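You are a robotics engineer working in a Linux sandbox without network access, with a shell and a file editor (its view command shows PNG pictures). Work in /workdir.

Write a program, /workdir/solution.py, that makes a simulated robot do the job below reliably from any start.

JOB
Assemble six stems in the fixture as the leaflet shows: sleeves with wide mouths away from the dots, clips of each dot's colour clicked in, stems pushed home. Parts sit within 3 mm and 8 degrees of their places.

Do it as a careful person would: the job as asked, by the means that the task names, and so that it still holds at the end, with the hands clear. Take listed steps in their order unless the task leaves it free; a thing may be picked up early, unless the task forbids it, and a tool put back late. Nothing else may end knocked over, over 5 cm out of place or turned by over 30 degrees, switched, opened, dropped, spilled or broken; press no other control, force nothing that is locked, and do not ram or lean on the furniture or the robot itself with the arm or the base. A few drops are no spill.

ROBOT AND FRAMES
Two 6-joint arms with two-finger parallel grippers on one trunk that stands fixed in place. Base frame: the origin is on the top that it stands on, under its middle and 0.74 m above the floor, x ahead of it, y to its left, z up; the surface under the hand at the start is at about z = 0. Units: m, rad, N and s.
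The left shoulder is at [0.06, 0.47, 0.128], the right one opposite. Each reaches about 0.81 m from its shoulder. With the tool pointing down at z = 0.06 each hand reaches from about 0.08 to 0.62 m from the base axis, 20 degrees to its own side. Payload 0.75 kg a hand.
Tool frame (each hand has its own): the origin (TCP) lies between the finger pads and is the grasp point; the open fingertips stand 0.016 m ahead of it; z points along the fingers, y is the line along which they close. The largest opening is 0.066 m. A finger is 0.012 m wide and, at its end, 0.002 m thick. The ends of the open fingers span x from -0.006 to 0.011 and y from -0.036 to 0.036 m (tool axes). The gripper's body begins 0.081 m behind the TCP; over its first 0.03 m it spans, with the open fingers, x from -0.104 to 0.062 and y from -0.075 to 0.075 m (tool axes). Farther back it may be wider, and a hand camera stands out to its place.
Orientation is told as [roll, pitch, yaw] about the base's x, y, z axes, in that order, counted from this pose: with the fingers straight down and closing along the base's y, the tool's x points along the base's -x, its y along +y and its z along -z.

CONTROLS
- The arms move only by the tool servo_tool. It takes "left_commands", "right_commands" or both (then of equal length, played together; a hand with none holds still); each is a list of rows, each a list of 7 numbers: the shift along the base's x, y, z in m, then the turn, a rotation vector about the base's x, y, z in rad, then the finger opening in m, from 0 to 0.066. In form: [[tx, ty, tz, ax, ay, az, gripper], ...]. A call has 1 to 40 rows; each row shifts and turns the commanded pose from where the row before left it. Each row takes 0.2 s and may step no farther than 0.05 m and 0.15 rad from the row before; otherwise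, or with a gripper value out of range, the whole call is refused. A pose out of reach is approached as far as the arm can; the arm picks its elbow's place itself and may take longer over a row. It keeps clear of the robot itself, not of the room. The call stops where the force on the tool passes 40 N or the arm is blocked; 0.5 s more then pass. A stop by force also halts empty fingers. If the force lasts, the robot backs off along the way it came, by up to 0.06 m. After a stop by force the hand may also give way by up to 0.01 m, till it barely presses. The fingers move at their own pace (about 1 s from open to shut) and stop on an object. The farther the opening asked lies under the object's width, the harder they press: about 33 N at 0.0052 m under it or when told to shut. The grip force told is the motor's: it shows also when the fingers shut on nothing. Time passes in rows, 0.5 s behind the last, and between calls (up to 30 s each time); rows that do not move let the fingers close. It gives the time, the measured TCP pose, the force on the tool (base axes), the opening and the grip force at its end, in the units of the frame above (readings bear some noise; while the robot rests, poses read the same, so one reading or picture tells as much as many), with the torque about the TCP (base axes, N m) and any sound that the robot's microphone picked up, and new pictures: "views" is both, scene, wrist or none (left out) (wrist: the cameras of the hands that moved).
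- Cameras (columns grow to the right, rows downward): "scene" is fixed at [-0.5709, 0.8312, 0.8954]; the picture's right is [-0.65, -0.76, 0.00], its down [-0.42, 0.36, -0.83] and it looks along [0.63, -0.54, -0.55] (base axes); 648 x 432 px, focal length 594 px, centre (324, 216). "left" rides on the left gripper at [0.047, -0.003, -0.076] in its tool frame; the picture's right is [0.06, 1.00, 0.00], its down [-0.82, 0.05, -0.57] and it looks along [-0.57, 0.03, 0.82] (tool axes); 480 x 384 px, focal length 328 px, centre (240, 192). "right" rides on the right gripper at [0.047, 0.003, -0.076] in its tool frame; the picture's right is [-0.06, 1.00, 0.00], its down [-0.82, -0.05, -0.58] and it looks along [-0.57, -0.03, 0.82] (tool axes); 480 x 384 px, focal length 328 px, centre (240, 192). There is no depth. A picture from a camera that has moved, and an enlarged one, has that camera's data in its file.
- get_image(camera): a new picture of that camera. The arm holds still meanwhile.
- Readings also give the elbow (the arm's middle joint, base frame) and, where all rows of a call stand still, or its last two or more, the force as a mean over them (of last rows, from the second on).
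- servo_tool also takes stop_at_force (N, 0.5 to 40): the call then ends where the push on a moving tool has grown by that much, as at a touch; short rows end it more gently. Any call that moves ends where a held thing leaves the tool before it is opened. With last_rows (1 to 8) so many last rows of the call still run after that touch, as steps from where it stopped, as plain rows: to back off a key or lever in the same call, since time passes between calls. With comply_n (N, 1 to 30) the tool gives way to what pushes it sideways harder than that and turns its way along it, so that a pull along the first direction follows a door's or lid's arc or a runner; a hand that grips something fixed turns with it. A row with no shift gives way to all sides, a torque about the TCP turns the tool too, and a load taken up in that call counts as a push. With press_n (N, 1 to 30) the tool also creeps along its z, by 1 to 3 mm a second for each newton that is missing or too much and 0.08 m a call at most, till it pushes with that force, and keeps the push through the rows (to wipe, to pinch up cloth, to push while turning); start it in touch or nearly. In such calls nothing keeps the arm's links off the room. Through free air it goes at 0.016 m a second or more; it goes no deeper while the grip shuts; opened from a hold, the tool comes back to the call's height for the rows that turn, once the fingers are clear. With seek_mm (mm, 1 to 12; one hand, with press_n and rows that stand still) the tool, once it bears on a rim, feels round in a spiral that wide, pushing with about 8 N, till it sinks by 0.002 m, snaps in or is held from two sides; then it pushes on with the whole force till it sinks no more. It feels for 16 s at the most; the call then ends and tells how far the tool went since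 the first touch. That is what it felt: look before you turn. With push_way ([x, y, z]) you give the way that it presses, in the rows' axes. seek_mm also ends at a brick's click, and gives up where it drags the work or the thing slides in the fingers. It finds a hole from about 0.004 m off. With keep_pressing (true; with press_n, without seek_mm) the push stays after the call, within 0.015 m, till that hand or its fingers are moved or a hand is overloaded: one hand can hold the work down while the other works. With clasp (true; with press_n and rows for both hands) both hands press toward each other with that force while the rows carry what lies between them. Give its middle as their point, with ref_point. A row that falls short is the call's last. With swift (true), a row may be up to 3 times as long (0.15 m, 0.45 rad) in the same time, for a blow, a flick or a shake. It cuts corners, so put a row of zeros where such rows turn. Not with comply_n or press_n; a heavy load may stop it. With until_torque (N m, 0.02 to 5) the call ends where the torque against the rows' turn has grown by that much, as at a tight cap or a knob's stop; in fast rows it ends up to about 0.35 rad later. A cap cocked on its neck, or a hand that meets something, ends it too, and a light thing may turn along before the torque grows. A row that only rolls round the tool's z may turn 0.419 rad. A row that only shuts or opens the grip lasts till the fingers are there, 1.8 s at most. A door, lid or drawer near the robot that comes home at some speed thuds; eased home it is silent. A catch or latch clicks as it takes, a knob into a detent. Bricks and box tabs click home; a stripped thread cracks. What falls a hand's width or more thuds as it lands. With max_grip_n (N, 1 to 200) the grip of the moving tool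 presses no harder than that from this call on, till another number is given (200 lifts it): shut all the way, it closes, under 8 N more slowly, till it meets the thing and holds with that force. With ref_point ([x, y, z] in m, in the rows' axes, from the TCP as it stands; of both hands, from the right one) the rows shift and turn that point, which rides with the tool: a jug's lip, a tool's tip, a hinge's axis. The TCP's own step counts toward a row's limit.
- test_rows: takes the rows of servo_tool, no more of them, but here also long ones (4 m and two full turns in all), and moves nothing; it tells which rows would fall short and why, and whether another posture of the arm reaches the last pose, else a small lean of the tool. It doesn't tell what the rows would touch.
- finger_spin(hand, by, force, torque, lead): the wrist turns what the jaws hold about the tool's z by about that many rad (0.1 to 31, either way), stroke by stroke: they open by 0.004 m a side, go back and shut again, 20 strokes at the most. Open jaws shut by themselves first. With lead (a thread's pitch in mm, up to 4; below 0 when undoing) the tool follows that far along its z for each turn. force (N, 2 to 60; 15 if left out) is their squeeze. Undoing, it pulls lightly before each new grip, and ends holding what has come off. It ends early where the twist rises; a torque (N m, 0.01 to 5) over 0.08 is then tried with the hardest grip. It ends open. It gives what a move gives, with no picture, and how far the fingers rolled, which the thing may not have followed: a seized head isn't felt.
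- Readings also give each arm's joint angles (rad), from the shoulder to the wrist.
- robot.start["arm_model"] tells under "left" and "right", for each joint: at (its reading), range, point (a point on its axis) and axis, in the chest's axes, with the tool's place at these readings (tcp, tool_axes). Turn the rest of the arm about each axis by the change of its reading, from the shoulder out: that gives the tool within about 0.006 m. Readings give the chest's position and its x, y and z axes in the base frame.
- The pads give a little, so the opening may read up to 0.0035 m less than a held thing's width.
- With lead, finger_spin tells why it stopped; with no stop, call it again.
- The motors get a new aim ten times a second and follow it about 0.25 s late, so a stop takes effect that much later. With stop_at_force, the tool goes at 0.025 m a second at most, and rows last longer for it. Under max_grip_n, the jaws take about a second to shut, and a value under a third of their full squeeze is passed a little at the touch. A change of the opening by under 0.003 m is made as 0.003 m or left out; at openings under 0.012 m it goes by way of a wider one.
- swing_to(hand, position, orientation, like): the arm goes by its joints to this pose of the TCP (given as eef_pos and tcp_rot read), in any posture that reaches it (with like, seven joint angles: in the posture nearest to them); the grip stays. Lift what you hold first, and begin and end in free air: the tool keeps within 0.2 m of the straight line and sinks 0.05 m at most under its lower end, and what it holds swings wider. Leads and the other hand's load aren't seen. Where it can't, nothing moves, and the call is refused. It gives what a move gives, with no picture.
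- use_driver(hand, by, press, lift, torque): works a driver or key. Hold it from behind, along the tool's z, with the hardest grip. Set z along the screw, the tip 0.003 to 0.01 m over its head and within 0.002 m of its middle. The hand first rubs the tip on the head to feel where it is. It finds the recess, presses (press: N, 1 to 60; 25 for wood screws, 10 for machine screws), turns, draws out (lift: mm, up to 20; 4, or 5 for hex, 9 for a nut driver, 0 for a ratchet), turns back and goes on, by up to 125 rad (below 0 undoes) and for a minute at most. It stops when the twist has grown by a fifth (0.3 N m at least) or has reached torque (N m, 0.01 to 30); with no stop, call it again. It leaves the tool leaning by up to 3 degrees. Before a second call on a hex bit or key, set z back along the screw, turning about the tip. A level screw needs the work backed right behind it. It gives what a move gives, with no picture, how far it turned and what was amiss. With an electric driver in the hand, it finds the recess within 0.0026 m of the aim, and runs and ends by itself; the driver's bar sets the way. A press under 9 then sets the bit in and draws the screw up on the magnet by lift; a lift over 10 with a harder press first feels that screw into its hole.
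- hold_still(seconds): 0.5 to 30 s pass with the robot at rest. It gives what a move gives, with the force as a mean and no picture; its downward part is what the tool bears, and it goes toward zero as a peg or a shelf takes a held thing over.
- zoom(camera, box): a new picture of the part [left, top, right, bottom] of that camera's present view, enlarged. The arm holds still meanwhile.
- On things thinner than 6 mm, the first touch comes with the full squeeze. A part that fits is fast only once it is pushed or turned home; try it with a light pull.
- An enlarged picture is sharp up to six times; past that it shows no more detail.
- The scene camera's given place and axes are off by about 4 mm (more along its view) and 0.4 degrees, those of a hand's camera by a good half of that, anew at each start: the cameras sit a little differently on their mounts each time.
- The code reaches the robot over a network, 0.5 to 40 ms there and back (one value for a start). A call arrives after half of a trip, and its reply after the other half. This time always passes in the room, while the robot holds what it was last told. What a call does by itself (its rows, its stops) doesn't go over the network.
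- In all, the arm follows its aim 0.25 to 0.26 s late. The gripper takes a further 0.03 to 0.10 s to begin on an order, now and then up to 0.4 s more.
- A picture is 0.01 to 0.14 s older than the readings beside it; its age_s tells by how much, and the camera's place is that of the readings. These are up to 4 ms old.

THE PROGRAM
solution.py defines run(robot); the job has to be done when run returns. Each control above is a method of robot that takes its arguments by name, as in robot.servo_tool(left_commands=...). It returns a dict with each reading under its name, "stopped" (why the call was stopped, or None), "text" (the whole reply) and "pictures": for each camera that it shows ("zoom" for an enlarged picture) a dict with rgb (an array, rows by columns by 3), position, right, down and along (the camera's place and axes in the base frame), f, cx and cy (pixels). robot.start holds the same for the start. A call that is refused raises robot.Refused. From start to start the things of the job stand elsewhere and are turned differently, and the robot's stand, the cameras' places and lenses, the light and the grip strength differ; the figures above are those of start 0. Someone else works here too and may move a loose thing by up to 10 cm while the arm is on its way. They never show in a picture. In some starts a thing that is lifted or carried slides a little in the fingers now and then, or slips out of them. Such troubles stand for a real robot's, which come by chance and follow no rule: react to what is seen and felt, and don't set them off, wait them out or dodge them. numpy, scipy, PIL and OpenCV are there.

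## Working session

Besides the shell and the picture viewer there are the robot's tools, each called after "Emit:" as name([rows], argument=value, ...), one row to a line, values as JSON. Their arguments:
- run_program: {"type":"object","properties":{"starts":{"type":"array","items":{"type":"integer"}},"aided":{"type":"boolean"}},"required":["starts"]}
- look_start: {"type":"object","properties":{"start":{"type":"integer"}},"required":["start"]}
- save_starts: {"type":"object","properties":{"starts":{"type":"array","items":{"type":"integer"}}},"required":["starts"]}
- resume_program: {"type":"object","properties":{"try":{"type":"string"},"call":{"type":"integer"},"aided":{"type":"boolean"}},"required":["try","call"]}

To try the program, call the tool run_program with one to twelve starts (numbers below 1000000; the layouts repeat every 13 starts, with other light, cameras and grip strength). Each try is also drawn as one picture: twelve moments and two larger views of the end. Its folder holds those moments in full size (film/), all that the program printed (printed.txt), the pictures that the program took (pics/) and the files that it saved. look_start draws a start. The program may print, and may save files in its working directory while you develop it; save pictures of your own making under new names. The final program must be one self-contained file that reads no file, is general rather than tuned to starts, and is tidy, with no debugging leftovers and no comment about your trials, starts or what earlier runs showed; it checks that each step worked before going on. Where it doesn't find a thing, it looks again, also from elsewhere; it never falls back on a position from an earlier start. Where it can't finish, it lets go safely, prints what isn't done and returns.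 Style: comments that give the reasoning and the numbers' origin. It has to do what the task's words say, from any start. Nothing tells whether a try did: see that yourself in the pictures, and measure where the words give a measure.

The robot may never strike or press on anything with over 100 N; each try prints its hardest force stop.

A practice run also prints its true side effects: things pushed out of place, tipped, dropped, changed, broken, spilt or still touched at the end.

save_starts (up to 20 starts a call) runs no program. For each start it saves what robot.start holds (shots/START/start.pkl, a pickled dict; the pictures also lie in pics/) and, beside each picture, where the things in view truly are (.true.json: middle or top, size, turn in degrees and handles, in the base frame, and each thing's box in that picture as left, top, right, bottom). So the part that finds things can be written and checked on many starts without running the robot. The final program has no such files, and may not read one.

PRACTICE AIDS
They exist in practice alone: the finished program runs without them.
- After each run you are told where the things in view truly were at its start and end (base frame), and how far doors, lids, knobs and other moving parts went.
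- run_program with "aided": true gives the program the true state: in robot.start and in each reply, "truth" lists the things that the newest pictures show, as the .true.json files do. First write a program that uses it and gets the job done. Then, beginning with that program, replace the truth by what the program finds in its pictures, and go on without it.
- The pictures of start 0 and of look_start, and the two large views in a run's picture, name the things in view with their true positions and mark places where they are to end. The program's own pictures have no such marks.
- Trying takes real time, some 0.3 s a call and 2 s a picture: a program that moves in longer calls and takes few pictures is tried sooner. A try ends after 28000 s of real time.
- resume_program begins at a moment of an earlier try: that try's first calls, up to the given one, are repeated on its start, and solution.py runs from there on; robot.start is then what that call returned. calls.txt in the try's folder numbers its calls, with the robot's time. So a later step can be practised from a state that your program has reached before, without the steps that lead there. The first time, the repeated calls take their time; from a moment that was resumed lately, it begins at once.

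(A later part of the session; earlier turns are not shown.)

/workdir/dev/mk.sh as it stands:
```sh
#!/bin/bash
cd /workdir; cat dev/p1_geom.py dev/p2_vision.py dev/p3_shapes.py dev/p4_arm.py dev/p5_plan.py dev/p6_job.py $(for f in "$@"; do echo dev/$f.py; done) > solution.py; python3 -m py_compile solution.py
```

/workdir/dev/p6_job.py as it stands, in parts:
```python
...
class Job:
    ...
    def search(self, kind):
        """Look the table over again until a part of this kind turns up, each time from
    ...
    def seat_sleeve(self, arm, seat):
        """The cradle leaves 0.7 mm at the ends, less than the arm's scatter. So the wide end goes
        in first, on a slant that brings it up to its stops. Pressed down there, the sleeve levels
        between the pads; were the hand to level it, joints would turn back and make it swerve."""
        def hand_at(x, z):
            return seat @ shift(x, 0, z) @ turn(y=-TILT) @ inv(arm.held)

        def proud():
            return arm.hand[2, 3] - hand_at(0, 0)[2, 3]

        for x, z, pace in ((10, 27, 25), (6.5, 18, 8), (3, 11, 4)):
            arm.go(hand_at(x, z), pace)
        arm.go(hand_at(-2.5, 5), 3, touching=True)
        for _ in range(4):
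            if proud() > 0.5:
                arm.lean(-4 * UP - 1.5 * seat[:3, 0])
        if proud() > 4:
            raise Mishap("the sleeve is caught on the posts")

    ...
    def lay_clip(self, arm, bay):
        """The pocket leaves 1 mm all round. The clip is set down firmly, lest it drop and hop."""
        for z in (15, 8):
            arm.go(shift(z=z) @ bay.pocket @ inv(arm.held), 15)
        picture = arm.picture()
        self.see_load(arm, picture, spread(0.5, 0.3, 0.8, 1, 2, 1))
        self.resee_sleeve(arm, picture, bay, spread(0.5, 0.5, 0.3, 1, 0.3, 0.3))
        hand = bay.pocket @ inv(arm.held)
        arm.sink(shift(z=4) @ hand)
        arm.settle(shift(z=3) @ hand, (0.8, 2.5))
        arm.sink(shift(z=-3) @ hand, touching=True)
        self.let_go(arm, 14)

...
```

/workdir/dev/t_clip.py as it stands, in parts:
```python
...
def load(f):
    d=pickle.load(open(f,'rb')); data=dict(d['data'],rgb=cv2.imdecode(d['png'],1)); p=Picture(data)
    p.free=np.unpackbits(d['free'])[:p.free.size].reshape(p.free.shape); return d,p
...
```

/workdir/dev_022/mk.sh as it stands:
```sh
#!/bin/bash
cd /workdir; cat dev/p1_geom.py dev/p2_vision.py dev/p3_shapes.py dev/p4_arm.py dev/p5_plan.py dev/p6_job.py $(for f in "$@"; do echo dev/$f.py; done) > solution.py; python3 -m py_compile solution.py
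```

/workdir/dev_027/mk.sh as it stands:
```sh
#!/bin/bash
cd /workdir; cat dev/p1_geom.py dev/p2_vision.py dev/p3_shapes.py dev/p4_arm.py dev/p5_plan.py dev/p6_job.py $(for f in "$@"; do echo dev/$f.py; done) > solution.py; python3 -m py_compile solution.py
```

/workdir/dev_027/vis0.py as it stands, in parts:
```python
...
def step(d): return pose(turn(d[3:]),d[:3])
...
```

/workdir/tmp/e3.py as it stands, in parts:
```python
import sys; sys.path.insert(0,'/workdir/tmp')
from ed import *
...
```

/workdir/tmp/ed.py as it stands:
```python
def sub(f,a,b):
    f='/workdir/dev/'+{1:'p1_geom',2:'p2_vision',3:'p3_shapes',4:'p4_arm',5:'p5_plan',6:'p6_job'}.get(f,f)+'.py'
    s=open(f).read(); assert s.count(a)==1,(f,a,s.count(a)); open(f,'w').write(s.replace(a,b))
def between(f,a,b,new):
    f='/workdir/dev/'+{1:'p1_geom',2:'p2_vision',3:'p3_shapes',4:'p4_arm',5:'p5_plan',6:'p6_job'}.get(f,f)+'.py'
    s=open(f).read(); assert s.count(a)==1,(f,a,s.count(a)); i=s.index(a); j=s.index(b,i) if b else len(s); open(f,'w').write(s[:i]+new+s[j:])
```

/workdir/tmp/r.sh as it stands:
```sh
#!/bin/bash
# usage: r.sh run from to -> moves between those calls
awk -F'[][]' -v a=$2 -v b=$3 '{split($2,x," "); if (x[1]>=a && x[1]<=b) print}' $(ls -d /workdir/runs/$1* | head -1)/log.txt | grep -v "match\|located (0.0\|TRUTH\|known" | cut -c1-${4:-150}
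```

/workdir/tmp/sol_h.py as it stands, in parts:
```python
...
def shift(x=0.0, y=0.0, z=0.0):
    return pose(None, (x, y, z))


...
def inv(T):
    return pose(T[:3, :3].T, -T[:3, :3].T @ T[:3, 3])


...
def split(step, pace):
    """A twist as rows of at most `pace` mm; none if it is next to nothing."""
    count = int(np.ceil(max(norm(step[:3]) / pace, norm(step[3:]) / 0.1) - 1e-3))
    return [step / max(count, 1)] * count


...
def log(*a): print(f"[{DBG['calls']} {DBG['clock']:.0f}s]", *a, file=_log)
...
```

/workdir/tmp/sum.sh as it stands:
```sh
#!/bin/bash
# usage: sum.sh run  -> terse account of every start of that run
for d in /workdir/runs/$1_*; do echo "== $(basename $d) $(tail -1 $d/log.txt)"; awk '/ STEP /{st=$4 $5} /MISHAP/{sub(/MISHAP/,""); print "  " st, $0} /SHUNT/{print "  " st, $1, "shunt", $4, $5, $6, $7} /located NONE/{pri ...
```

```bash
cd /workdir; cat > tmp/clipstat.py <<'EOF'
import re,sys,glob
# for each clip laid: seen clip relative to sleeve, and outcome
import numpy as np
num=r'(-?[\d.]+)'
P=re.compile(r'located \('+num+','+num+','+num+r'\|'+num+','+num+','+num+r'\)')
for run in sys.argv[1:]:
  for d in sorted(glob.glob(f'/workdir/runs/{run}_*')):
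    L=open(d+'/log.txt').read().split('\n'); step=''
    for i,l in enumerate(L):
        if ' STEP ' in l: step=' '.join(l.split()[3:5])
        if step.startswith('clip') and 'match clip' in l and 'match sleeve' in ''.join(L[i-2:i-1]) and 'match clip' in L[i+1] and 'located' in L[i+2]:
            s=P.search(L[i-1]); c=P.search(L[i+2])
            if not s or not c: print(d[-10:],step,'none'); continue
            s=np.array(s.groups(),float); c=np.array(c.groups(),float)
            n=0; out='?'
            for m in L[i+3:i+60]:
                if ' lean ' in m: n+=1
                if 'snap' in m and out=='?': out='snap'
                if 'MISHAP' in m: out='FAIL'; break
                if ' STEP ' in m or 'match clip' in m: break
            print(d[-10:],l.split()[0],step,f'along {-(c[1]-s[1])-3:.1f} across {c[0]-s[0]:.1f} z {c[2]-s[2]-15.7:.1f} rpy {c[3]:.0f} {c[4]:.0f} {c[5]-s[5]:.0f}',n,out)
EOF
python3 tmp/clipstat.py 037 039 | cut -c1-100
```

```text
037_start2 [116 clip 0 along 0.9 across 0.2 z 0.2 rpy 7 -4 -2 4 snap
037_start2 [353 clip 1 along 1.0 across -0.3 z 0.2 rpy -0 -2 0 4 snap
037_start2 [386 clip 2 along -0.2 across 0.2 z -0.1 rpy 3 -1 -0 4 snap
037_start2 [418 clip 3 along 0.8 across -0.3 z 0.0 rpy 0 1 0 4 snap
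037_start2 [518 clip 4 along -0.9 across -0.2 z 0.2 rpy -0 -2 -4 3 snap
037_start2 [550 clip 5 along -1.1 across 0.4 z 0.1 rpy 1 2 1 4 snap
037_start3 [116 clip 0 along -0.7 across 0.1 z 0.2 rpy 3 -3 0 3 snap
037_start3 [356 clip 1 along 0.7 across 0.0 z 0.1 rpy -2 1 0 3 snap
037_start3 [408 clip 2 along -1.4 across 0.4 z 0.2 rpy -3 -2 1 4 snap
037_start3 [462 clip 3 along 0.4 across 0.5 z -0.1 rpy -6 1 -4 3 snap
037_start3 [517 clip 4 along -0.8 across 0.1 z -0.0 rpy -2 0 1 3 snap
037_start3 [569 clip 5 along 0.5 across 0.8 z -0.2 rpy 1 3 -1 3 snap
037_start5 [112 clip 0 along 0.8 across 0.0 z 0.1 rpy -2 2 -3 4 snap
037_start5 [358 clip 1 along 0.6 across 0.0 z 0.1 rpy 5 -2 1 3 snap
037_start5 [410 clip 2 along 0.6 across -0.1 z 0.1 rpy -2 -3 -1 6 snap
037_start5 [442 clip 3 along 0.9 across -0.4 z 0.1 rpy -2 2 0 6 snap
037_start5 [494 clip 4 along -0.2 across -0.1 z -0.0 rpy -4 -1 0 4 snap
037_start5 [528 clip 5 along 1.8 across 0.0 z 0.1 rpy 1 -0 -6 4 snap
39_start10 [113 clip 0 along 0.7 across -0.4 z 0.1 rpy -0 2 0 4 snap
39_start10 [327 clip 1 along -2.2 across -0.2 z 0.2 rpy 0 -1 3 7 ?
39_start10 [342 clip 1 along 0.4 across -0.2 z -0.0 rpy 0 2 4 0 FAIL
39_start10 [369 clip 1 along 0.8 across 0.0 z -0.0 rpy -1 1 -1 4 snap
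39_start10 [424 clip 2 along -0.8 across 0.3 z 0.0 rpy 3 -2 1 3 snap
39_start10 [475 clip 3 along -1.0 across -0.1 z -0.0 rpy 2 0 -0 3 snap
39_start10 [529 clip 4 along -0.1 across 0.4 z 0.3 rpy 3 -4 -0 4 snap
39_start10 [586 clip 5 along -0.1 across 0.2 z -0.3 rpy 4 -0 -2 3 snap
039_start6 [121 clip 0 along 1.1 across 0.1 z 0.2 rpy -0 -3 1 4 snap
039_start7 [113 clip 0 along 0.8 across 0.1 z 0.1 rpy -1 -1 -2 4 snap
039_start7 [363 clip 1 along 0.1 across -0.4 z 0.1 rpy 0 3 1 5 snap
039_start7 [415 clip 2 along -0.2 across -0.3 z 0.1 rpy 2 -1 -1 3 snap
039_start7 [449 clip 3 along -2.0 across 0.6 z 0.1 rpy 3 -2 -6 7 ?
039_start7 [464 clip 3 along -1.4 across 0.6 z 0.1 rpy -2 6 -7 0 FAIL
039_start7 [490 clip 3 along 1.2 across 0.4 z 0.1 rpy 2 -0 -1 4 snap
039_start7 [542 clip 4 along -0.8 across 0.2 z 0.1 rpy 3 -2 -1 3 snap
039_start7 [572 clip 5 along 1.7 across -0.3 z -0.0 rpy -0 -4 -1 3 snap
039_start9 [149 clip 0 along -1.2 across 0.1 z 0.0 rpy 3 3 1 4 snap
039_start9 [380 clip 1 along -1.1 across 0.1 z 0.2 rpy 3 3 -2 7 ?
039_start9 [394 clip 1 along -1.1 across -0.2 z -0.0 rpy -0 6 -2 0 FAIL
039_start9 [421 clip 1 along -1.4 across -0.3 z -0.0 rpy 1 3 -1 3 snap
039_start9 [451 clip 2 along 0.3 across 0.6 z 0.0 rpy 2 1 1 3 snap
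039_start9 [482 clip 3 along 0.6 across 0.0 z 0.2 rpy 2 -7 0 4 snap
039_start9 [513 clip 4 along -1.0 across 0.4 z 0.0 rpy 4 -4 -0 3 snap
039_start9 [543 clip 5 along 1.5 across 0.7 z 0.1 rpy -8 2 -5 3 snap
```

```bash
cd /workdir; python3 - <<'EOF'
import sys; sys.path.insert(0,'/workdir/tmp')
from ed import *
sub(6,'''        """The pocket leaves 1 mm all round. The clip is set down firmly, lest it drop and hop."""''','''        """The pocket leaves 1 mm all round, and a little more at the roller's open end. The clip
        is set down firmly, lest it drop and hop."""''')
sub(6,'        hand = bay.pocket @ inv(arm.held)\n','        hand = bay.pocket @ shift(0.4) @ inv(arm.held)\n')
EOF
tmp/r.sh 039_start9 84 100 170; grep -n "TRUE\|TRUTH" runs/039_start9/log.txt | head -2 | cut -c1-400
```

```text
[84 203s]   r 13 [-334.7  354.6  -14.6] g0  -> [249.3  52.4 105.9] F [-4.9, -14.2, -2.9] w27.8 
[84 203s]   go (-118.6,48.1,90.5|-0.0,-2.8,90.0) off [-0.6  3.9  1.6]
[85 203s]   held (-5.2,0.0,2.2|-0.0,-8.8,180.0) -> (-3.7,0.1,3.2|-0.5,-9.3,179.9)
[86 206s]   r 4 [  3.1 -61.2 -17.3] g0  -> [251.2  -7.1  81.7] F [3.5, 10.0, -1.5] w27.8 
[86 206s]   go (-119.9,-6.1,66.5|-0.5,-3.3,90.1) off [ 3.2 -1.4  1.4]
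[87 207s]   r 3 [ -7.8   5.5 -22.5] g0  -> [248.  -6.  70.] F [-1.3, -4.4, 1.0] w27.8 
[87 207s]   go (-119.9,-2.6,57.5|-0.5,-3.3,90.1) off [-0.1 -3.8 -1.3]
[88 208s]   r 4 [ 1.7 11.4 -1.2] g0  -> [248.4   3.6  67.1] F [-3.4, -10.6, -1.0] w27.8 
[88 208s]   go (-119.9,0.9,50.5|-0.5,-3.3,90.1) off [0.4 2.5 3. ]
[89 210s]   r 5 [-0.2  3.  -9. ] g0  -> [248.3   8.   61.5] F [-4.6, -11.5, 1.7] w27.8 
[89 210s]   go (-119.9,6.4,44.5|-0.5,-3.3,90.1) off [0.3 1.5 3.4]
[90 210s]   r 1 [-2.2  0.5 -5.2] g0  -> [248.3  10.3  59.3] F [-0.4, -4.3, 5.1] w27.8 
[90 210s]   lean [-0.  2. -4.] (-119.6,10.3,45.8|-0.7,-4.3,90.2)
[91 211s]   r 1 [-2.2  0.4 -5.3] g0  -> [248.3  10.4  55.9] F [-2.8, -9.4, 6.2] w27.8 
[91 211s]   lean [-0.  2. -4.] (-119.6,10.3,42.4|-0.6,-3.9,90.0)
[92 212s]   r 1 [-2.2  0.4 -5.2] g0  -> [248.3  10.5  55.9] F [-2.3, -7.5, 10.8] w27.8 
[92 212s]   lean [-0.  2. -4.] (-119.6,10.4,42.4|-0.6,-3.9,90.0)
[93 212s]   r 1 [-2.2  0.4 -5.2] g0  -> [248.4  10.8  55.8] F [-0.9, -10.0, 17.1] w27.8 
[93 212s]   lean [-0.  2. -4.] (-119.5,10.7,42.3|-0.6,-4.0,90.0)
[94 213s]   r 2 [10.2 -0.4 23.6] g0  -> [248.3  11.   56.1] F [1.7, 3.4, 1.2] w27.8 
[95 215s]   r 1 [0. 0. 0.] g42  -> [248.8  10.9  56.3] F [-0.5, -2.3, -0.9] w41.9 
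[96 216s]   r 4 [ 1.   1.  38.1] g42  -> [248.2  10.3  83.9] F [0.9, 0.8, -4.9] w41.9 
[96 216s]   go (-119.4,8.7,72.7|-0.8,-4.0,90.4) off [-0.3  1.4 -2.4]
[97 217s]   r 2 [  1.2 -35.1  15.4] g66  -> [250.1 -18.5 107.4] F [5.0, 9.9, 0.2] w65.9 
[97 217s]   go (-119.0,-21.7,90.0|-0.7,-4.0,90.4) off [1.2 3.  3.4]
[98 217s]   located (-120.0,4.9,46.3|0.2,-0.4,-90.4) score 0.49 hand (-118.0,-18.0,94.2|-0.9,-4.4,90.7)
[98 217s] MISHAP the sleeve does not sit in its cradle
[100 220s]   r 1 [0. 0. 0.] g66  -> [249.6 -20.2 107.1] F [3.4, 10.2, 0.1] w65.9 
[100 220s]   go (-118.0,-18.0,94.2|-0.9,-4.4,90.7) off [-0.5 -1.7 -0.4]
[100 220s]  CHOSE ('sleeve', '(-120.0,4.9,46.3|0.2,-0.4,-90.4)', 'left', 0.0, '(1.6,0.0,-6.0|0.0,0.0,0.0)', 'square')
799:[99 217s] TRUTH [('oraste', [268, 287, 6], -93.0, 1), ('oraste', [78, 176, 6], -110.0, 1), ('gresle', [433, -175, 13], 3.0, 0), ('oraste', [338, 295, 6], -75.0, 1), ('gresle', [69, -139, 13], -172.0, 0), ('oraste', [287, 117, 6], -169.0, 1), ('gresle', [245, 10, 46], -90.0, 4), ('oraste', [457, 250, 6], -83.0, 1), ('oraste', [564, 396, 6], -67.0, 1), ('redcli', [255, -173, 20], -93.0, 0), ('bl
874:[126 265s]   TRUE [('sleeve', [245, 2, 43], -90.0, 0)]
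```

```bash
cd /workdir; grep -n "MISHAP" runs/039_start7/log.txt | tail -3; n=$(grep "stem is stuck" runs/039_start7/log.txt | head -1 | sed 's/\[\([0-9]*\) .*/\1/'); tmp/r.sh 039_start7 $((n-22)) $((n-2)) 150 | grep -v "^\[[0-9 ]*s\]   [lr] "
```

```text
2006:[618 853s] MISHAP the left arm did not get there
2021:[625 859s] MISHAP the left arm did not get there
2590:[888 1152s] MISHAP the stem is stuck
[871 1132s]   felt True (-80.2,344.2,1.2|0.1,-11.9,-125.9)
[873 1134s]   go (-83.2,344.7,16.9|-0.4,-12.3,-126.3) off [ 0.2 -0.7  2.2]
[874 1135s]   go (-73.8,356.7,90.0|0.1,-12.4,-126.5) off [ 0.6 -1.2 -1.2]
[875 1138s]   go (125.5,55.4,89.6|-0.0,-12.3,-90.1) off [  4.3   2.8 -10.4]
[876 1138s]   held (44.6,0.0,-5.0|0.0,12.1,0.0) -> (42.7,-0.1,-3.7|0.1,12.5,0.3)
[876 1138s]   located (119.1,0.2,42.9|0.8,-0.4,-90.4) score 0.62 hand (130.0,56.7,78.3|-0.4,-10.8,-90.1)
[877 1141s]   go (121.2,245.7,68.2|0.0,-12.5,-90.7) off [ 1.4 -1.2  9.1]
[878 1142s]   go (121.1,230.7,38.2|0.0,-12.5,-90.7) off [-1.9  1.6 -1. ]
[879 1143s]   go (121.0,218.7,38.2|0.0,-12.5,-90.7) off [-1.4 -0.5 -1.8]
[880 1143s]   held (42.1,0.0,-6.3|0.0,16.1,0.0) -> (40.9,-0.4,-6.5|0.1,16.1,0.2)
[880 1143s]   located (119.4,0.3,42.8|1.1,-0.5,-90.4) score 0.75 hand (119.4,218.2,35.7|-0.3,-12.1,-91.0)
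[881 1145s]   go (121.3,217.3,38.7|-0.1,-16.1,-90.5) off [ 1.9 -0.6  2.2]
[882 1145s]   held (41.1,0.0,-5.8|0.0,15.1,0.0) -> (41.2,-0.4,-6.7|-0.1,15.7,0.1)
[882 1145s]   located (119.5,0.0,43.2|0.9,-0.4,-90.4) score 0.59 hand (123.3,216.5,40.7|0.7,-15.9,-90.7)
[883 1147s]   go (121.5,209.5,39.4|0.1,-15.7,-90.6) off [-1.3  0.8 -1.4]
[884 1148s]   go (121.5,202.5,39.4|0.1,-15.7,-90.6) off [-0.5  0.  -0.1]
[885 1149s]   go (121.4,195.5,39.4|0.1,-15.7,-90.6) off [ 1.6  3.1 -0.1]
[886 1150s]   go (121.4,187.5,39.4|0.1,-15.7,-90.6) off [ 4.8 10.9 -1.5]
```

```bash
cd /workdir; cat tmp/seat.py; python3 tmp/seat.py 039 | cut -c1-170 | head -30
```

```text
import re,sys,glob
for r in sys.argv[1:]:
  for d in sorted(glob.glob(f'/workdir/runs/{r}*')):
    print('==',d[-12:]); step=None; seq=None
    for l in open(d+'/log.txt'):
        m=re.search(r'STEP (\w+) (\d)',l)
        if m: step=m.groups()
        m=re.search(r'^\[(\d+) .*held .* -> \(([-\d.]+),([-\d.]+),([-\d.]+)\|([-\d.]+),([-\d.]+),([-\d.]+)',l)
        if m and abs(float(m[2]))<12 and step[0]=='sleeve': seq=[f'b{step[1]} [{m[1]}] p{float(m[6]):.0f} y{m[3]} r{m[5]} w{float(m[7])%180 if float(m[7])%180<90 else float(m[7])%180-180:.1f}']
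        m=re.search(r'go \(([-\d.]+),([-\d.]+),([-\d.]+)\|.*\) off \[(.*)\]',l)
        if m and seq is not None and float(m[3])<60:
            o=list(map(float,m[4].split())); seq.append(f'{float(m[3]):.0f}:{o[0]:+.1f},{o[1]:+.1f},{o[2]:+.1f}')
        if seq and ('MISHAP' in l or re.search(r'\] g42 | g42  ->',l)):
            print(seq[0],' '.join(seq[-5:]),'CAUGHT' if 'MISHAP' in l else 'ok'); seq=None
== /039_start10
b0 [76] p-1 y-0.0 r0.1 w-0.2 b0 [76] p-1 y-0.0 r0.1 w-0.2 54:+2.4,+0.8,-0.1 47:-0.3,-0.7,+0.1 41:+0.6,-2.2,+0.7 ok
b1 [189] p0 y0.1 r0.1 w0.1 b1 [189] p0 y0.1 r0.1 w0.1 54:+1.5,+1.5,-0.2 47:+1.2,-0.2,+1.4 41:+0.7,-1.8,+2.0 ok
b2 [216] p-10 y-0.0 r-0.2 w0.0 b2 [216] p-10 y-0.0 r-0.2 w0.0 55:+1.9,+1.7,+0.4 48:+2.4,-0.1,+0.2 42:+0.9,-2.4,+0.3 ok
b3 [242] p-16 y0.0 r0.9 w-0.2 b3 [242] p-16 y0.0 r0.9 w-0.2 56:+0.3,+0.9,+1.5 49:-0.9,+0.1,-1.1 43:-0.2,-2.3,+0.9 ok
b4 [267] p-23 y0.0 r0.7 w0.0 b4 [267] p-23 y0.0 r0.7 w0.0 55:-1.0,-1.4,-1.8 48:+1.6,-0.7,+2.5 42:+1.0,-1.7,+1.8 ok
b5 [292] p-30 y0.0 r1.2 w-0.4 b5 [292] p-30 y0.0 r1.2 w-0.4 56:+1.6,+0.6,+3.1 49:+1.8,+1.2,+6.7 43:+0.7,-1.9,+1.3 ok
== s/039_start6
b0 [87] p7 y-0.1 r1.0 w-0.1 b0 [87] p7 y-0.1 r1.0 w-0.1 58:+0.3,-0.1,-0.7 51:+0.7,-1.0,-0.6 45:-0.1,-2.0,+2.4 ok
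b1 [197] p-9 y-0.0 r0.8 w0.0 b1 [197] p-9 y-0.0 r0.8 w0.0 56:+0.2,+0.1,+0.9 49:+0.5,+0.6,+0.9 43:+0.6,-2.7,+0.4 ok
b2 [220] p0 y-0.0 r0.8 w-0.1 b2 [220] p0 y-0.0 r0.8 w-0.1 54:+0.5,-0.3,+0.6 46:+0.3,+0.7,+0.9 40:+0.3,-2.1,+0.8 ok
b3 [244] p-0 y-0.0 r0.8 w-0.2 b3 [244] p-0 y-0.0 r0.8 w-0.2 56:+1.2,+0.4,+0.7 48:+0.4,-0.2,+0.5 42:+0.1,-2.0,+1.2 ok
b4 [288] p-16 y0.0 r0.3 w0.0 b4 [288] p-16 y0.0 r0.3 w0.0 55:+2.3,-0.5,-1.0 48:+0.7,+0.8,+1.1 42:-0.1,-2.1,+1.0 ok
== s/039_start7
b0 [79] p-1 y-0.0 r0.5 w0.0 b0 [79] p-1 y-0.0 r0.5 w0.0 54:+0.7,-0.5,-0.9 47:+0.8,-0.2,-1.2 41:+0.5,-2.0,+1.1 ok
b1 [190] p0 y0.0 r0.3 w-0.3 b1 [190] p0 y0.0 r0.3 w-0.3 55:+0.7,+0.3,-0.8 48:-0.5,+0.1,-0.4 42:+0.5,-2.0,+1.0 ok
b2 [213] p-1 y0.0 r0.5 w-0.4 b2 [213] p-1 y0.0 r0.5 w-0.4 53:+2.0,+2.0,+2.8 46:+0.0,-1.1,-0.5 40:+0.0,-2.3,+0.2 ok
b3 [238] p-8 y-0.0 r0.2 w-0.3 b3 [238] p-8 y-0.0 r0.2 w-0.3 58:+1.7,+0.0,+0.9 51:-1.0,+0.3,+0.7 45:+1.0,-2.4,+1.1 ok
b4 [261] p-17 y-0.0 r-0.6 w0.2 b4 [261] p-17 y-0.0 r-0.6 w0.2 55:+2.4,+0.0,-0.9 48:+2.3,-1.3,+0.6 42:+0.4,-2.4,-0.0 ok
b5 [325] p-23 y0.1 r0.9 w0.1 b5 [325] p-23 y0.1 r0.9 w0.1 54:+0.3,+0.9,+0.2 47:+1.9,+0.9,+2.3 41:+0.7,-1.9,+2.0 ok
== s/039_start9
b0 [85] p-9 y0.1 r-0.5 w-0.1 b0 [85] p-9 y0.1 r-0.5 w-0.1 58:-0.1,-3.8,-1.3 50:+0.4,+2.5,+3.0 44:+0.3,+1.5,+3.4 ok
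b0 [113] p0 y0.0 r-2.0 w0.5 b0 [113] p0 y0.0 r-2.0 w0.5 54:-0.1,+0.5,+1.0 47:+1.3,+1.3,-0.9 41:+1.2,-2.1,+3.7 ok
b1 [226] p-1 y0.1 r0.2 w0.2 b1 [226] p-1 y0.1 r0.2 w0.2 54:+2.1,+1.2,+1.6 47:-0.8,-0.4,-0.2 41:+1.0,-2.2,+0.9 ok
b2 [249] p-9 y0.0 r0.4 w-0.2 b2 [249] p-9 y0.0 r0.4 w-0.2 54:+0.4,+0.2,+0.6 47:+0.9,-0.3,-1.1 41:+0.8,-2.1,+1.2 ok
b3 [274] p-17 y-0.0 r0.4 w0.4 b3 [274] p-17 y-0.0 r0.4 w0.4 55:+1.5,+0.3,+1.8 48:+1.4,+0.1,-0.1 42:-0.2,-1.9,+0.3 ok
b4 [298] p-30 y0.0 r0.5 w0.0 b4 [298] p-30 y0.0 r0.5 w0.0 56:+0.8,-1.7,+3.8 49:+0.3,+0.5,+0.4 43:+0.5,-1.8,+1.6 ok
b5 [342] p-30 y-0.3 r1.0 w-0.6 b5 [342] p-30 y-0.3 r1.0 w-0.6 56:+1.8,+0.8,+0.5 49:+1.5,-1.6,-0.5 43:+0.2,-1.7,+0.9 ok
```

```bash
cd /workdir; python3 - <<'EOF'
import sys; sys.path.insert(0,'/workdir/tmp')
from ed import *
sub(6,'''        if proud() > 4:
''','''        if proud() > 4 or (inv(seat) @ arm.hand @ arm.held)[0, 3] < -3.5:       # on top of the stops, or past them
''')
EOF
dev/mk.sh hooks
```

```text
(no output)
```

Emit:
run_program(starts=[6,8,4,11,12], aided=true)

```text
start 6: the program ran to its end; ended at 1126 s after 925 calls; force stops 0; side effects: none; picture: runs/040_start6/film.png
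truly, at the start (base frame, m): large grey sleeve middle [0.097, -0.259, 0.013], turned -104.0 degrees; thick orange stem middle [0.121, 0.318, 0.006], turned -147.0 degrees; large grey sleeve middle [0.241, -0.484, 0.013], turned 41.0 degrees; thick orange stem middle [0.143, 0.177, 0.006], turned 8.0 degrees; large grey sleeve middle [0.084, -0.012, 0.013], turned -95.0 degrees; thick orange stem middle [0.29, 0.297, 0.006], turned -91.0 degrees; large grey sleeve middle [0.327, -0.377, 0.013], turned 5.0 degrees; thick orange stem middle [0.34, 0.246, 0.006], turned -83.0 degrees; large grey sleeve middle [0.6, -0.349, 0.013], turned 52.0 degrees; thick orange stem middle [0.385, 0.297, 0.006], turned -89.0 degrees; large grey sleeve middle [0.419, -0.268, 0.013], turned 85.0 degrees; thick orange stem middle [0.453, 0.243, 0.006], turned -90.0 degrees; clip board middle [0.215, -0.249, 0.008], turned -88.0 degrees; cordless inspection lamp middle [0.051, 0.739, 0.238], turned -145.0 degrees
truly, at the end (base frame, m): large grey sleeve middle [0.436, 0.001, 0.043], turned -90.0 degrees; thick orange stem middle [0.435, -0.031, 0.04], turned -90.0 degrees; large grey sleeve middle [0.292, 0.001, 0.043], turned -90.0 degrees; thick orange stem middle [0.386, -0.032, 0.04], turned -90.0 degrees; large grey sleeve middle [0.195, 0.001, 0.043], turned -90.0 degrees; thick orange stem middle [0.292, -0.031, 0.04], turned -90.0 degrees; large grey sleeve middle [0.387, 0.001, 0.043], turned -90.0 degrees; thick orange stem middle [0.341, -0.031, 0.04], turned -90.0 degrees; large grey sleeve middle [0.243, 0.001, 0.043], turned -90.0 degrees; thick orange stem middle [0.243, -0.031, 0.04], turned -90.0 degrees; large grey sleeve middle [0.34, 0.001, 0.043], turned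 -90.0 degrees; thick orange stem middle [0.195, -0.031, 0.04], turned -90.0 degrees; green clip middle [0.387, -0.002, 0.055], turned -91.0 degrees; red clip middle [0.436, -0.002, 0.055], turned -91.0 degrees; clip board middle [0.214, -0.249, 0.008], turned -88.0 degrees; cordless inspection lamp middle [0.051, 0.739, 0.238], turned -145.0 degrees
All six stems are assembled.

start 8: the program ran to its end; ended at 1143 s after 896 calls; force stops 0; side effects: none; picture: runs/040_start8/film.png
truly, at the start (base frame, m): large grey sleeve middle [0.124, -0.053, 0.013], turned -92.0 degrees; thick orange stem middle [0.063, 0.258, 0.006], turned 161.0 degrees; large grey sleeve middle [0.513, -0.408, 0.013], turned 169.0 degrees; thick orange stem middle [0.483, 0.341, 0.006], turned 94.0 degrees; large grey sleeve middle [0.233, -0.137, 0.013], turned 1.0 degrees; thick orange stem middle [0.258, 0.307, 0.006], turned 86.0 degrees; large grey sleeve middle [0.412, -0.297, 0.013], turned -10.0 degrees; thick orange stem middle [0.352, 0.381, 0.006], turned -80.0 degrees; large grey sleeve middle [0.365, -0.173, 0.013], turned 132.0 degrees; thick orange stem middle [0.242, 0.121, 0.006], turned -167.0 degrees; large grey sleeve middle [-0.014, -0.213, 0.013], turned -111.0 degrees; thick orange stem middle [0.421, 0.288, 0.006], turned -90.0 degrees; clip board middle [0.211, -0.293, 0.008], turned -87.0 degrees; cordless inspection lamp middle [0.051, 0.739, 0.238], turned -145.0 degrees
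truly, at the end (base frame, m): large grey sleeve middle [0.244, 0.001, 0.043], turned -90.0 degrees; thick orange stem middle [0.436, -0.031, 0.04], turned -90.0 degrees; large grey sleeve middle [0.34, 0.001, 0.043], turned -90.0 degrees; thick orange stem middle [0.244, -0.031, 0.04], turned -90.0 degrees; large grey sleeve middle [0.195, 0.001, 0.043], turned -90.0 degrees; thick orange stem middle [0.388, -0.031, 0.04], turned -90.0 degrees; large grey sleeve middle [0.292, 0.001, 0.043], turned -90.0 degrees; thick orange stem middle [0.34, -0.031, 0.04], turned -90.0 degrees; large grey sleeve middle [0.387, 0.001, 0.043], turned -90.0 degrees; thick orange stem middle [0.194, -0.031, 0.04], turned -90.0 degrees; large grey sleeve middle [0.435, 0.001, 0.043], turned -90.0 degrees; thick orange stem middle [0.291, -0.031, 0.04], turned -90.0 degrees; red clip middle [0.195, -0.002, 0.055], turned -92.0 degrees; blue clip middle [0.244, -0.002, 0.055], turned -92.0 degrees; green clip middle [0.387, -0.002, 0.055], turned -89.0 degrees; red clip middle [0.435, -0.002, 0.055], turned -91.0 degrees
Bay 1: the fingers did not close on the stem.
Bay 5: the right arm did not get there.
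Bay 5: the right arm did not get there.
Bay 5: the right arm did not get there.
Bay 5: the right arm did not get there.
All six stems are assembled.

start 4: the program ran to its end; ended at 1305 s after 1029 calls; force stops 3, the hardest at 41 N; side effects: none; picture: runs/040_start4/film.png
truly, at the start (base frame, m): large grey sleeve middle [0.272, -0.191, 0.013], turned -84.0 degrees; thick orange stem middle [0.206, 0.293, 0.006], turned -91.0 degrees; large grey sleeve middle [0.0, -0.272, 0.013], turned 98.0 degrees; thick orange stem middle [0.245, 0.305, 0.006], turned -90.0 degrees; large grey sleeve middle [0.494, -0.407, 0.013], turned 162.0 degrees; thick orange stem middle [0.097, 0.195, 0.006], turned 130.0 degrees; large grey sleeve middle [0.405, -0.497, 0.013], turned -14.0 degrees; thick orange stem middle [0.312, 0.252, 0.006], turned -93.0 degrees; large grey sleeve middle [0.389, -0.231, 0.013], turned -32.0 degrees; thick orange stem middle [0.374, 0.32, 0.006], turned -95.0 degrees; large grey sleeve middle [0.294, -0.335, 0.013], turned 179.0 degrees; thick orange stem middle [0.483, 0.374, 0.006], turned 114.0 degrees; red clip middle [0.183, -0.178, 0.02], turned -93.0 degrees; green clip middle [0.175, -0.329, 0.02], turned -93.0 degrees; blue clip middle [0.177, -0.291, 0.02], turned -93.0 degrees; red clip middle [0.181, -0.216, 0.02], turned -93.0 degrees
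truly, at the end (base frame, m): large grey sleeve middle [0.243, 0.001, 0.043], turned -90.0 degrees; thick orange stem middle [0.436, -0.031, 0.04], turned -90.0 degrees; large grey sleeve middle [0.435, 0.001, 0.043], turned -90.0 degrees; thick orange stem middle [0.195, -0.031, 0.04], turned -90.0 degrees; large grey sleeve middle [0.387, 0.001, 0.043], turned -90.0 degrees; thick orange stem middle [0.388, -0.031, 0.04], turned -90.0 degrees; large grey sleeve middle [0.195, 0.001, 0.043], turned -90.0 degrees; thick orange stem middle [0.243, -0.031, 0.04], turned -90.0 degrees; large grey sleeve middle [0.291, 0.001, 0.043], turned -90.0 degrees; thick orange stem middle [0.34, -0.031, 0.04], turned -90.0 degrees; large grey sleeve middle [0.34, 0.001, 0.043], turned -90.0 degrees; thick orange stem middle [0.291, -0.031, 0.04], turned -90.0 degrees; red clip middle [0.435, -0.002, 0.055], turned -90.0 degrees; blue clip middle [0.34, -0.002, 0.055], turned -90.0 degrees; green clip middle [0.387, -0.002, 0.055], turned -91.0 degrees; blue clip middle [0.243, -0.002, 0.055], turned -90.0 degrees
Bay 1: the sleeve does not sit in its cradle.
Bay 1: the right arm was stopped.
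Bay 6: the left arm was stopped.
Bay 6: the left arm was stopped.
All six stems are assembled.

start 11: the program ran to its end; ended at 1120 s after 956 calls; force stops 0; side effects: none; picture: runs/040_start11/film.png
truly, at the start (base frame, m): large grey sleeve middle [0.286, -0.317, 0.013], turned -89.0 degrees; thick orange stem middle [0.12, 0.106, 0.006], turned -109.0 degrees; large grey sleeve middle [0.424, -0.494, 0.013], turned 14.0 degrees; thick orange stem middle [0.139, 0.348, 0.006], turned -1.0 degrees; large grey sleeve middle [0.314, -0.17, 0.013], turned 106.0 degrees; thick orange stem middle [0.298, 0.337, 0.006], turned -89.0 degrees; large grey sleeve middle [0.412, -0.265, 0.013], turned -111.0 degrees; thick orange stem middle [0.376, 0.203, 0.006], turned -83.0 degrees; large grey sleeve middle [0.112, -0.124, 0.013], turned -170.0 degrees; thick orange stem middle [0.489, 0.347, 0.006], turned -96.0 degrees; large grey sleeve middle [0.538, -0.356, 0.013], turned -140.0 degrees; thick orange stem middle [0.439, 0.307, 0.006], turned -91.0 degrees; red clip middle [0.201, -0.223, 0.02], turned -89.0 degrees; blue clip middle [0.202, -0.299, 0.02], turned -89.0 degrees; red clip middle [0.201, -0.261, 0.02], turned -89.0 degrees; clip board middle [0.202, -0.318, 0.008], turned -89.0 degrees
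truly, at the end (base frame, m): large grey sleeve middle [0.436, 0.001, 0.043], turned -90.0 degrees; thick orange stem middle [0.196, -0.031, 0.04], turned -90.0 degrees; large grey sleeve middle [0.243, 0.001, 0.043], turned -90.0 degrees; thick orange stem middle [0.437, -0.032, 0.04], turned -90.0 degrees; large grey sleeve middle [0.291, 0.001, 0.043], turned -90.0 degrees; thick orange stem middle [0.388, -0.031, 0.04], turned -90.0 degrees; large grey sleeve middle [0.388, 0.001, 0.043], turned -90.0 degrees; thick orange stem middle [0.341, -0.031, 0.04], turned -90.0 degrees; large grey sleeve middle [0.195, 0.001, 0.043], turned -90.0 degrees; thick orange stem middle [0.29, -0.031, 0.04], turned -90.0 degrees; large grey sleeve middle [0.34, 0.001, 0.043], turned -90.0 degrees; thick orange stem middle [0.243, -0.031, 0.04], turned -90.0 degrees; red clip middle [0.436, -0.002, 0.055], turned -92.0 degrees; blue clip middle [0.339, -0.002, 0.055], turned -91.0 degrees; green clip middle [0.388, -0.002, 0.055], turned -92.0 degrees; blue clip middle [0.243, -0.002, 0.055], turned -91.0 degrees
Bay 3: the right arm did not get there.
Bay 5: the right arm did not get there.
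Bay 5: the right arm did not get there.
Bay 3: the fingers did not close on the stem.
All six stems are assembled.

start 12: the program ran to its end; ended at 1194 s after 1025 calls; force stops 0; side effects: none; picture: runs/040_start12/film.png
truly, at the start (base frame, m): large grey sleeve middle [0.16, 0.09, 0.013], turned 22.0 degrees; thick orange stem middle [0.231, 0.296, 0.006], turned -92.0 degrees; large grey sleeve middle [0.21, -0.442, 0.013], turned -69.0 degrees; thick orange stem middle [0.286, 0.333, 0.006], turned -87.0 degrees; large grey sleeve middle [0.442, -0.167, 0.013], turned 39.0 degrees; thick orange stem middle [0.131, 0.272, 0.006], turned -109.0 degrees; large grey sleeve middle [0.382, -0.389, 0.013], turned 80.0 degrees; thick orange stem middle [0.342, 0.348, 0.006], turned -94.0 degrees; large grey sleeve middle [0.515, -0.35, 0.013], turned 2.0 degrees; thick orange stem middle [0.419, 0.236, 0.006], turned -90.0 degrees; large grey sleeve middle [0.479, -0.439, 0.013], turned -148.0 degrees; thick orange stem middle [0.55, 0.424, 0.006], turned -7.0 degrees; clip board middle [0.146, -0.231, 0.008], turned -73.0 degrees; cordless inspection lamp middle [0.1, 0.739, 0.238], turned -145.0 degrees
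truly, at the end (base frame, m): large grey sleeve middle [0.244, 0.001, 0.043], turned -90.0 degrees; thick orange stem middle [0.244, -0.031, 0.04], turned -90.0 degrees; large grey sleeve middle [0.485, 0.001, 0.043], turned -90.0 degrees; thick orange stem middle [0.438, -0.031, 0.04], turned -90.0 degrees; large grey sleeve middle [0.294, 0.001, 0.043], turned -90.0 degrees; thick orange stem middle [0.486, -0.031, 0.04], turned -90.0 degrees; large grey sleeve middle [0.389, 0.001, 0.043], turned -90.0 degrees; thick orange stem middle [0.39, -0.031, 0.04], turned -90.0 degrees; large grey sleeve middle [0.342, 0.001, 0.043], turned -90.0 degrees; thick orange stem middle [0.341, -0.031, 0.04], turned -90.0 degrees; large grey sleeve middle [0.438, 0.001, 0.043], turned -90.0 degrees; thick orange stem middle [0.294, -0.031, 0.04], turned -90.0 degrees; red clip middle [0.244, -0.002, 0.055], turned -90.0 degrees; blue clip middle [0.389, -0.002, 0.055], turned -91.0 degrees; blue clip middle [0.294, -0.002, 0.055], turned -89.0 degrees; green clip middle [0.438, -0.002, 0.055], turned -94.0 degrees
Bay 1: the sleeve is caught on the posts.
Bay 3: the sleeve does not sit in its cradle.
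Bay 4: the sleeve does not sit in its cradle.
Bay 6: the sleeve does not sit in its cradle.
Bay 5: the right arm did not get there.
All six stems are assembled.
```

```bash
cd /workdir; tmp/sum.sh 040 14; grep -h "PREPARED" runs/040_*/log.txt | cut -c1-100
```

```text
== 040_start11 [956 1120s] END real 936s
  sleeve0 [67 shunt ('sleeve', '(-203.1,-127.0,12.5|0.0,0.0,-170.9)', 'right', 2.6,
  clip2 [376 561s]  the right arm did not get there
  clip2 [400 shunt ('green clip', '(-111.4,-414.1,20.0|0.0,0.0,-90.1)', 'right',
  clip4 [493 664s]  the right arm did not get there
  clip4 [502 674s]  the right arm did not get there
  clip4 [512 shunt ('green clip', '(-111.9,-376.8,20.0|0.0,0.0,-91.0)', 'right',
  stem2 [677 849s]  the fingers did not close on the stem
  stem2 [687 none 0.45
  stem5 [848 shunt ('stem', '(-176.7,344.6,5.5|0.0,0.0,-0.8)', 'left', 3.5,
== 040_start12 [1025 1194s] END real 1051s
  sleeve0 [95 252s]  the sleeve is caught on the posts
  sleeve2 [270 432s]  the sleeve does not sit in its cradle
  sleeve3 [330 505s]  the sleeve does not sit in its cradle
  sleeve5 [442 shunt ('sleeve', '(-159.9,-442.0,12.5|0.0,0.0,-68.3)', 'right', 4.6,
  sleeve5 [502 650s]  the sleeve does not sit in its cradle
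  clip2 [568 none 0.41
  clip4 [649 807s]  the right arm did not get there
  stem5 [936 shunt ('stem', '(-232.5,269.5,5.5|0.0,0.0,-106.3)', 'left', 3.1,
== 040_start4 [1029 1305s] END real 1069s
  sleeve0 [93 236s]  the sleeve does not sit in its cradle
  sleeve0 [98 shunt ('sleeve', '(-122.1,-0.4,44.2|39.2,0.8,-90.0)', 'right', 1.7,
  sleeve0 [119 shunt ('sleeve', '(93.1,-172.9,13.2|42.0,0.0,-29.6)', 'right', 1.2,
  sleeve0 [131 296s]  the right arm was stopped
  sleeve0 [136 shunt ('sleeve', '(89.8,-178.3,13.2|42.0,0.0,-30.7)', 'right', 0.1,
  sleeve0 [158 shunt ('sleeve', '(95.6,-173.6,13.2|42.0,0.0,-29.3)', 'right', 1.3,
  stem0 [229 none 0.24
  sleeve5 [394 shunt ('sleeve', '(-314.9,-274.2,12.5|0.0,0.0,98.8)', 'right', 14.7,
  sleeve5 [418 shunt ('sleeve', '(-35.0,-229.6,13.2|-42.0,0.0,98.2)', 'right', 4.8,
  clip2 [500 shunt ('green clip', '(-144.7,-369.9,20.0|0.0,0.0,-92.2)', 'right',
  clip4 [592 shunt ('green clip', '(-140.1,-330.1,20.0|0.0,0.0,-94.5)', 'right',
  stem4 [873 none 0.44
  stem5 [927 1207s]  the left arm was stopped
  stem5 [939 1216s]  the left arm was stopped
== 040_start6 [925 1126s] END real 986s
  sleeve0 [73 shunt ('sleeve', '(-230.7,-11.8,12.5|-180.0,0.0,-95.0)', 'left', 9.2,
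  sleeve0 [79 shunt ('sleeve', '(-230.6,-12.8,12.5|0.0,0.0,-94.8)', 'left', 9.5,
  sleeve5 [323 shunt ('sleeve', '(-218.6,-261.2,12.5|0.0,0.0,-103.1)', 'right', 3.0,
  stem4 [719 shunt ('stem', '(-171.7,175.2,5.5|0.0,0.0,7.9)', 'left', 1.4,
  stem5 [840 shunt ('stem', '(-195.6,313.1,5.5|0.0,0.0,-148.9)', 'left', 5.6,
== 040_start8 [896 1143s] END real 965s
  stem0 [145 299s]  the fingers did not close on the stem
  sleeve1 [205 shunt ('sleeve', '(-191.4,-54.1,12.5|0.0,0.0,-92.3)', 'right', 5.9,
  sleeve5 [332 shunt ('sleeve', '(-328.9,-214.3,12.5|0.0,0.0,-111.2)', 'right', 15.9,
  sleeve5 [356 shunt ('sleeve', '(-39.0,-193.0,13.2|42.0,0.0,-80.0)', 'right', 5.0,
  clip4 [522 737s]  the right arm did not get there
  clip4 [530 742s]  the right arm did not get there
  clip4 [540 752s]  the right arm did not get there
  clip4 [551 758s]  the right arm did not get there
[66 189s] PREPARED rbgbgr 19 (302.5,8.4,0.6|-0.0,-0.0,1.4) (310.3,1.5,0.8|-0.0,0.0,-0.2) [('re', -11
[68 188s] PREPARED rbgbgr 20 (367.6,6.5,0.7|0.0,0.0,1.6) (370.1,4.2,0.5|-0.0,0.1,0.7) [('sl', 74, -1
[64 170s] PREPARED rbgbgr 19 (302.9,0.4,0.5|-0.0,-0.0,0.4) (302.4,4.6,0.1|-0.1,0.0,-0.2) [('sl', -44
[70 172s] PREPARED rbgbgr 21 (307.3,-4.7,1.5|-0.0,0.0,-0.2) (306.4,2.5,1.2|-0.1,0.1,-0.5) [('sl', 17
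[68 183s] PREPARED rbgbgr 20 (314.4,2.5,0.3|-0.0,0.0,0.1) (313.8,1.0,0.2|0.0,-0.0,0.3) [('gr', -99, 
```

```bash
cd /workdir; tmp/r.sh 040_start8 515 552 215 | grep -v "located\|held" | head -40
```

```text
[515 728s]   r 4 [ 4.8  6.5 61. ] g0  -> [339.3   0.6 102.9] F [-0.5, -1.2, -2.6] w0.0 
[515 728s]   go (24.1,-6.8,83.1|-1.3,1.1,89.7) off [0.7 0.9 2.8]
[515 728s] CHECKPOINT clip4 515
[515 728s] STEP clip 4 real 727s
[517 728s]  CHOSE ('green clip', '(-97.0,-387.2,20.0|0.0,0.0,-86.9)', 'right', 0.5, '(-1.4,0.0,-0.6|0.0,16.0,0.0)', 'square')
[518 734s]   r 25 [-122.2 -417.4   -3. ] g66  -> [ 217.6 -412.9  122.7] F [4.5, 0.8, 1.1] w66.0 
[518 734s]   go (-96.0,-406.0,90.0|0.0,16.0,-86.9) off [-1.7  0.9 17.9]
[520 735s]   r 3 [ -1.7   8.5 -64.2] g66  -> [ 214.4 -407.    69.8] F [1.1, 0.8, 2.2] w66.0 {'right hand out of reach, approached as far as the arm can': "row 3 (row 3: the arm would meet the robot's body; short by 
[520 735s]   go (-99.0,-396.6,48.2|0.0,16.0,-88.2) off [-0.8 -2.5  7.3]
[522 737s]   r 4 [  0.5   7.1 -20.8] g24  -> [ 214.9 -406.3   67.1] F [0.8, -0.1, 2.4] w24.0 {'right hand out of reach, approached as far as the arm can': "row 2 (row 2: the arm would meet the robot's body; short by
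[522 737s] MISHAP the right arm did not get there
[524 738s]   r 3 [  7.3 -11.9  44.9] g24  -> [ 217.3 -415.5  106. ] F [0.3, 0.6, -3.1] w24.0 
[524 738s]   go (-98.4,-409.0,90.0|-0.9,15.9,-88.4) off [1.5 1.7 1.8]
[525 738s]  CHOSE ('green clip', '(-98.8,-389.5,20.0|0.0,0.0,-88.4)', 'right', 1.2, '(-0.7,0.0,-1.3|0.0,8.0,0.0)', 'square')
[526 740s]   r 3 [ 0.1 11.7 -0.3] g66  -> [ 218.2 -406.3  107. ] F [-0.6, -0.7, -3.3] w65.6 
[526 740s]   go (-98.6,-398.8,90.0|0.0,8.0,-88.4) off [ 1.6 -1.4  1.2]
[528 741s]   r 2 [ -7.7   7.3 -51.5] g66  -> [ 214.6 -399.    64. ] F [0.5, -1.0, 2.9] w65.6 
[528 741s]   go (-99.1,-392.5,48.4|0.0,8.0,-88.5) off [-1.5 -1.  -0.2]
[530 742s]   r 3 [  1.6   2.6 -13.6] g24  -> [ 213.8 -397.6   61.3] F [1.0, 2.0, 1.6] w24.0 {'right hand out of reach, approached as far as the arm can': "row 2 (row 2: the arm would meet the robot's body; short by 
[530 742s] MISHAP the right arm did not get there
[532 744s]   r 4 [ 7.7 -5.6 52.6] g24  -> [ 217.6 -402.8  107.7] F [-1.1, 0.5, -2.7] w24.0 
[532 744s]   go (-100.5,-397.9,90.0|-1.1,7.5,-88.2) off [2.7 1.1 1.9]
[535 744s]  CHOSE ('green clip', '(-98.8,-389.3,20.0|0.0,0.0,-88.0)', 'right', 1.6, '(-1.4,0.0,-0.6|0.0,-16.0,180.0)', 'square')
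[536 750s]   r 24 [-6.4 -7.6 -6.1] g66  -> [ 215.6 -411.7  106.8] F [1.6, 1.5, 2.5] w66.0 
[536 750s]   go (-98.2,-408.2,90.0|-0.0,-16.0,92.0) off [-0.7 -2.2  0.6]
[538 751s]   r 3 [ -0.4  15.1 -46.3] g66  -> [ 216.5 -398.7   64.4] F [0.6, -1.9, 3.6] w66.0 
[538 751s]   go (-99.1,-396.8,48.2|0.0,-16.0,91.5) off [ 1.4 -0.9  0. ]
[540 752s]   r 3 [ -1.3   5.  -13.3] g24  -> [ 215.5 -398.2   62.8] F [-0.7, -1.6, 0.9] w24.2 {'right hand out of reach, approached as far as the arm can': "row 2 (row 2: the arm would meet the robot's body; short b
[540 752s] MISHAP the right arm did not get there
[542 754s]   r 4 [  7.6 -13.6  51.3] g24  -> [ 218.3 -409.6  107.1] F [-0.4, 0.8, -3.6] w24.2 
[542 754s]   go (-97.9,-409.6,90.0|0.8,-16.0,91.2) off [2.1 1.5 0.9]
[546 754s]  CHOSE ('green clip', '(-99.0,-389.8,20.0|0.0,0.0,-87.9)', 'right', 2.9, '(-2.0,0.0,-0.0|0.0,-23.0,180.0)', 'square')
[547 756s]   r 3 [ -8.4 -11.   -9.9] g66  -> [ 215.1 -421.8  103.8] F [1.1, 2.1, 2.0] w66.0 
[547 756s]   go (-98.0,-417.5,90.0|-0.0,-23.0,92.1) off [-0.5 -1.1 -1.7]
[549 757s]   r 3 [  0.2  19.9 -40.8] g66  -> [ 215.7 -407.1   72.7] F [0.6, 0.5, 3.1] w66.0 {'right hand out of reach, approached as far as the arm can': "row 3 (row 3: the arm would meet the robot's body; short by 
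[549 757s]   go (-98.6,-399.9,47.6|0.0,-23.0,92.7) off [ 1.1 -4.1  9.6]
[551 758s]   r 4 [ -1.5  10.2 -22.5] g24  -> [ 215.8 -406.3   71.8] F [0.2, -1.7, 2.5] w24.2 {'right hand out of reach, approached as far as the arm can': "row 1 (row 1: the arm would meet the robot's body; short by
[551 758s] MISHAP the right arm did not get there
```

```bash
cd /workdir; grep -E "^\[(520|530|540) " runs/040_start8/log.txt | grep "out of reach" | cut -c90-400; sed -n '515,526p' runs/040_start8/calls.txt | cut -c1-200; python3 - <<'EOF'
import pickle
for f in ('tmp/probe.pkl','tmp/probe2.pkl'):
    try:
        o=pickle.load(open(f,'rb'))
        print([t[-1][:330] for t in o if 'short' in t[-1]][:3])
    except Exception as e: print(e)
EOF
```

```text
.0 {'right hand out of reach, approached as far as the arm can': "row 3 (row 3: the arm would meet the robot's body; short by 0.011 m and 0.017 rad)"}
.0 {'right hand out of reach, approached as far as the arm can': "row 2 (row 2: the arm would meet the robot's body; short by 0.006 m and 0.017 rad)"}
24.2 {'right hand out of reach, approached as far as the arm can': "row 2 (row 2: the arm would meet the robot's body; short by 0.008 m and 0.0 rad)"}
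515 727.9 s servo_tool
516 728.1 s test_rows
517 728.2 s test_rows
518 733.9 s servo_tool
519 733.9 s zoom
520 735.4 s servo_tool
521 735.4 s zoom
522 737.0 s servo_tool
523 737.0 s get_image
524 738.2 s servo_tool
525 738.5 s test_rows
526 739.8 s servo_tool
[Errno 2] No such file or directory: 'tmp/probe.pkl'
argument of type 'numpy.float64' is not iterable
```

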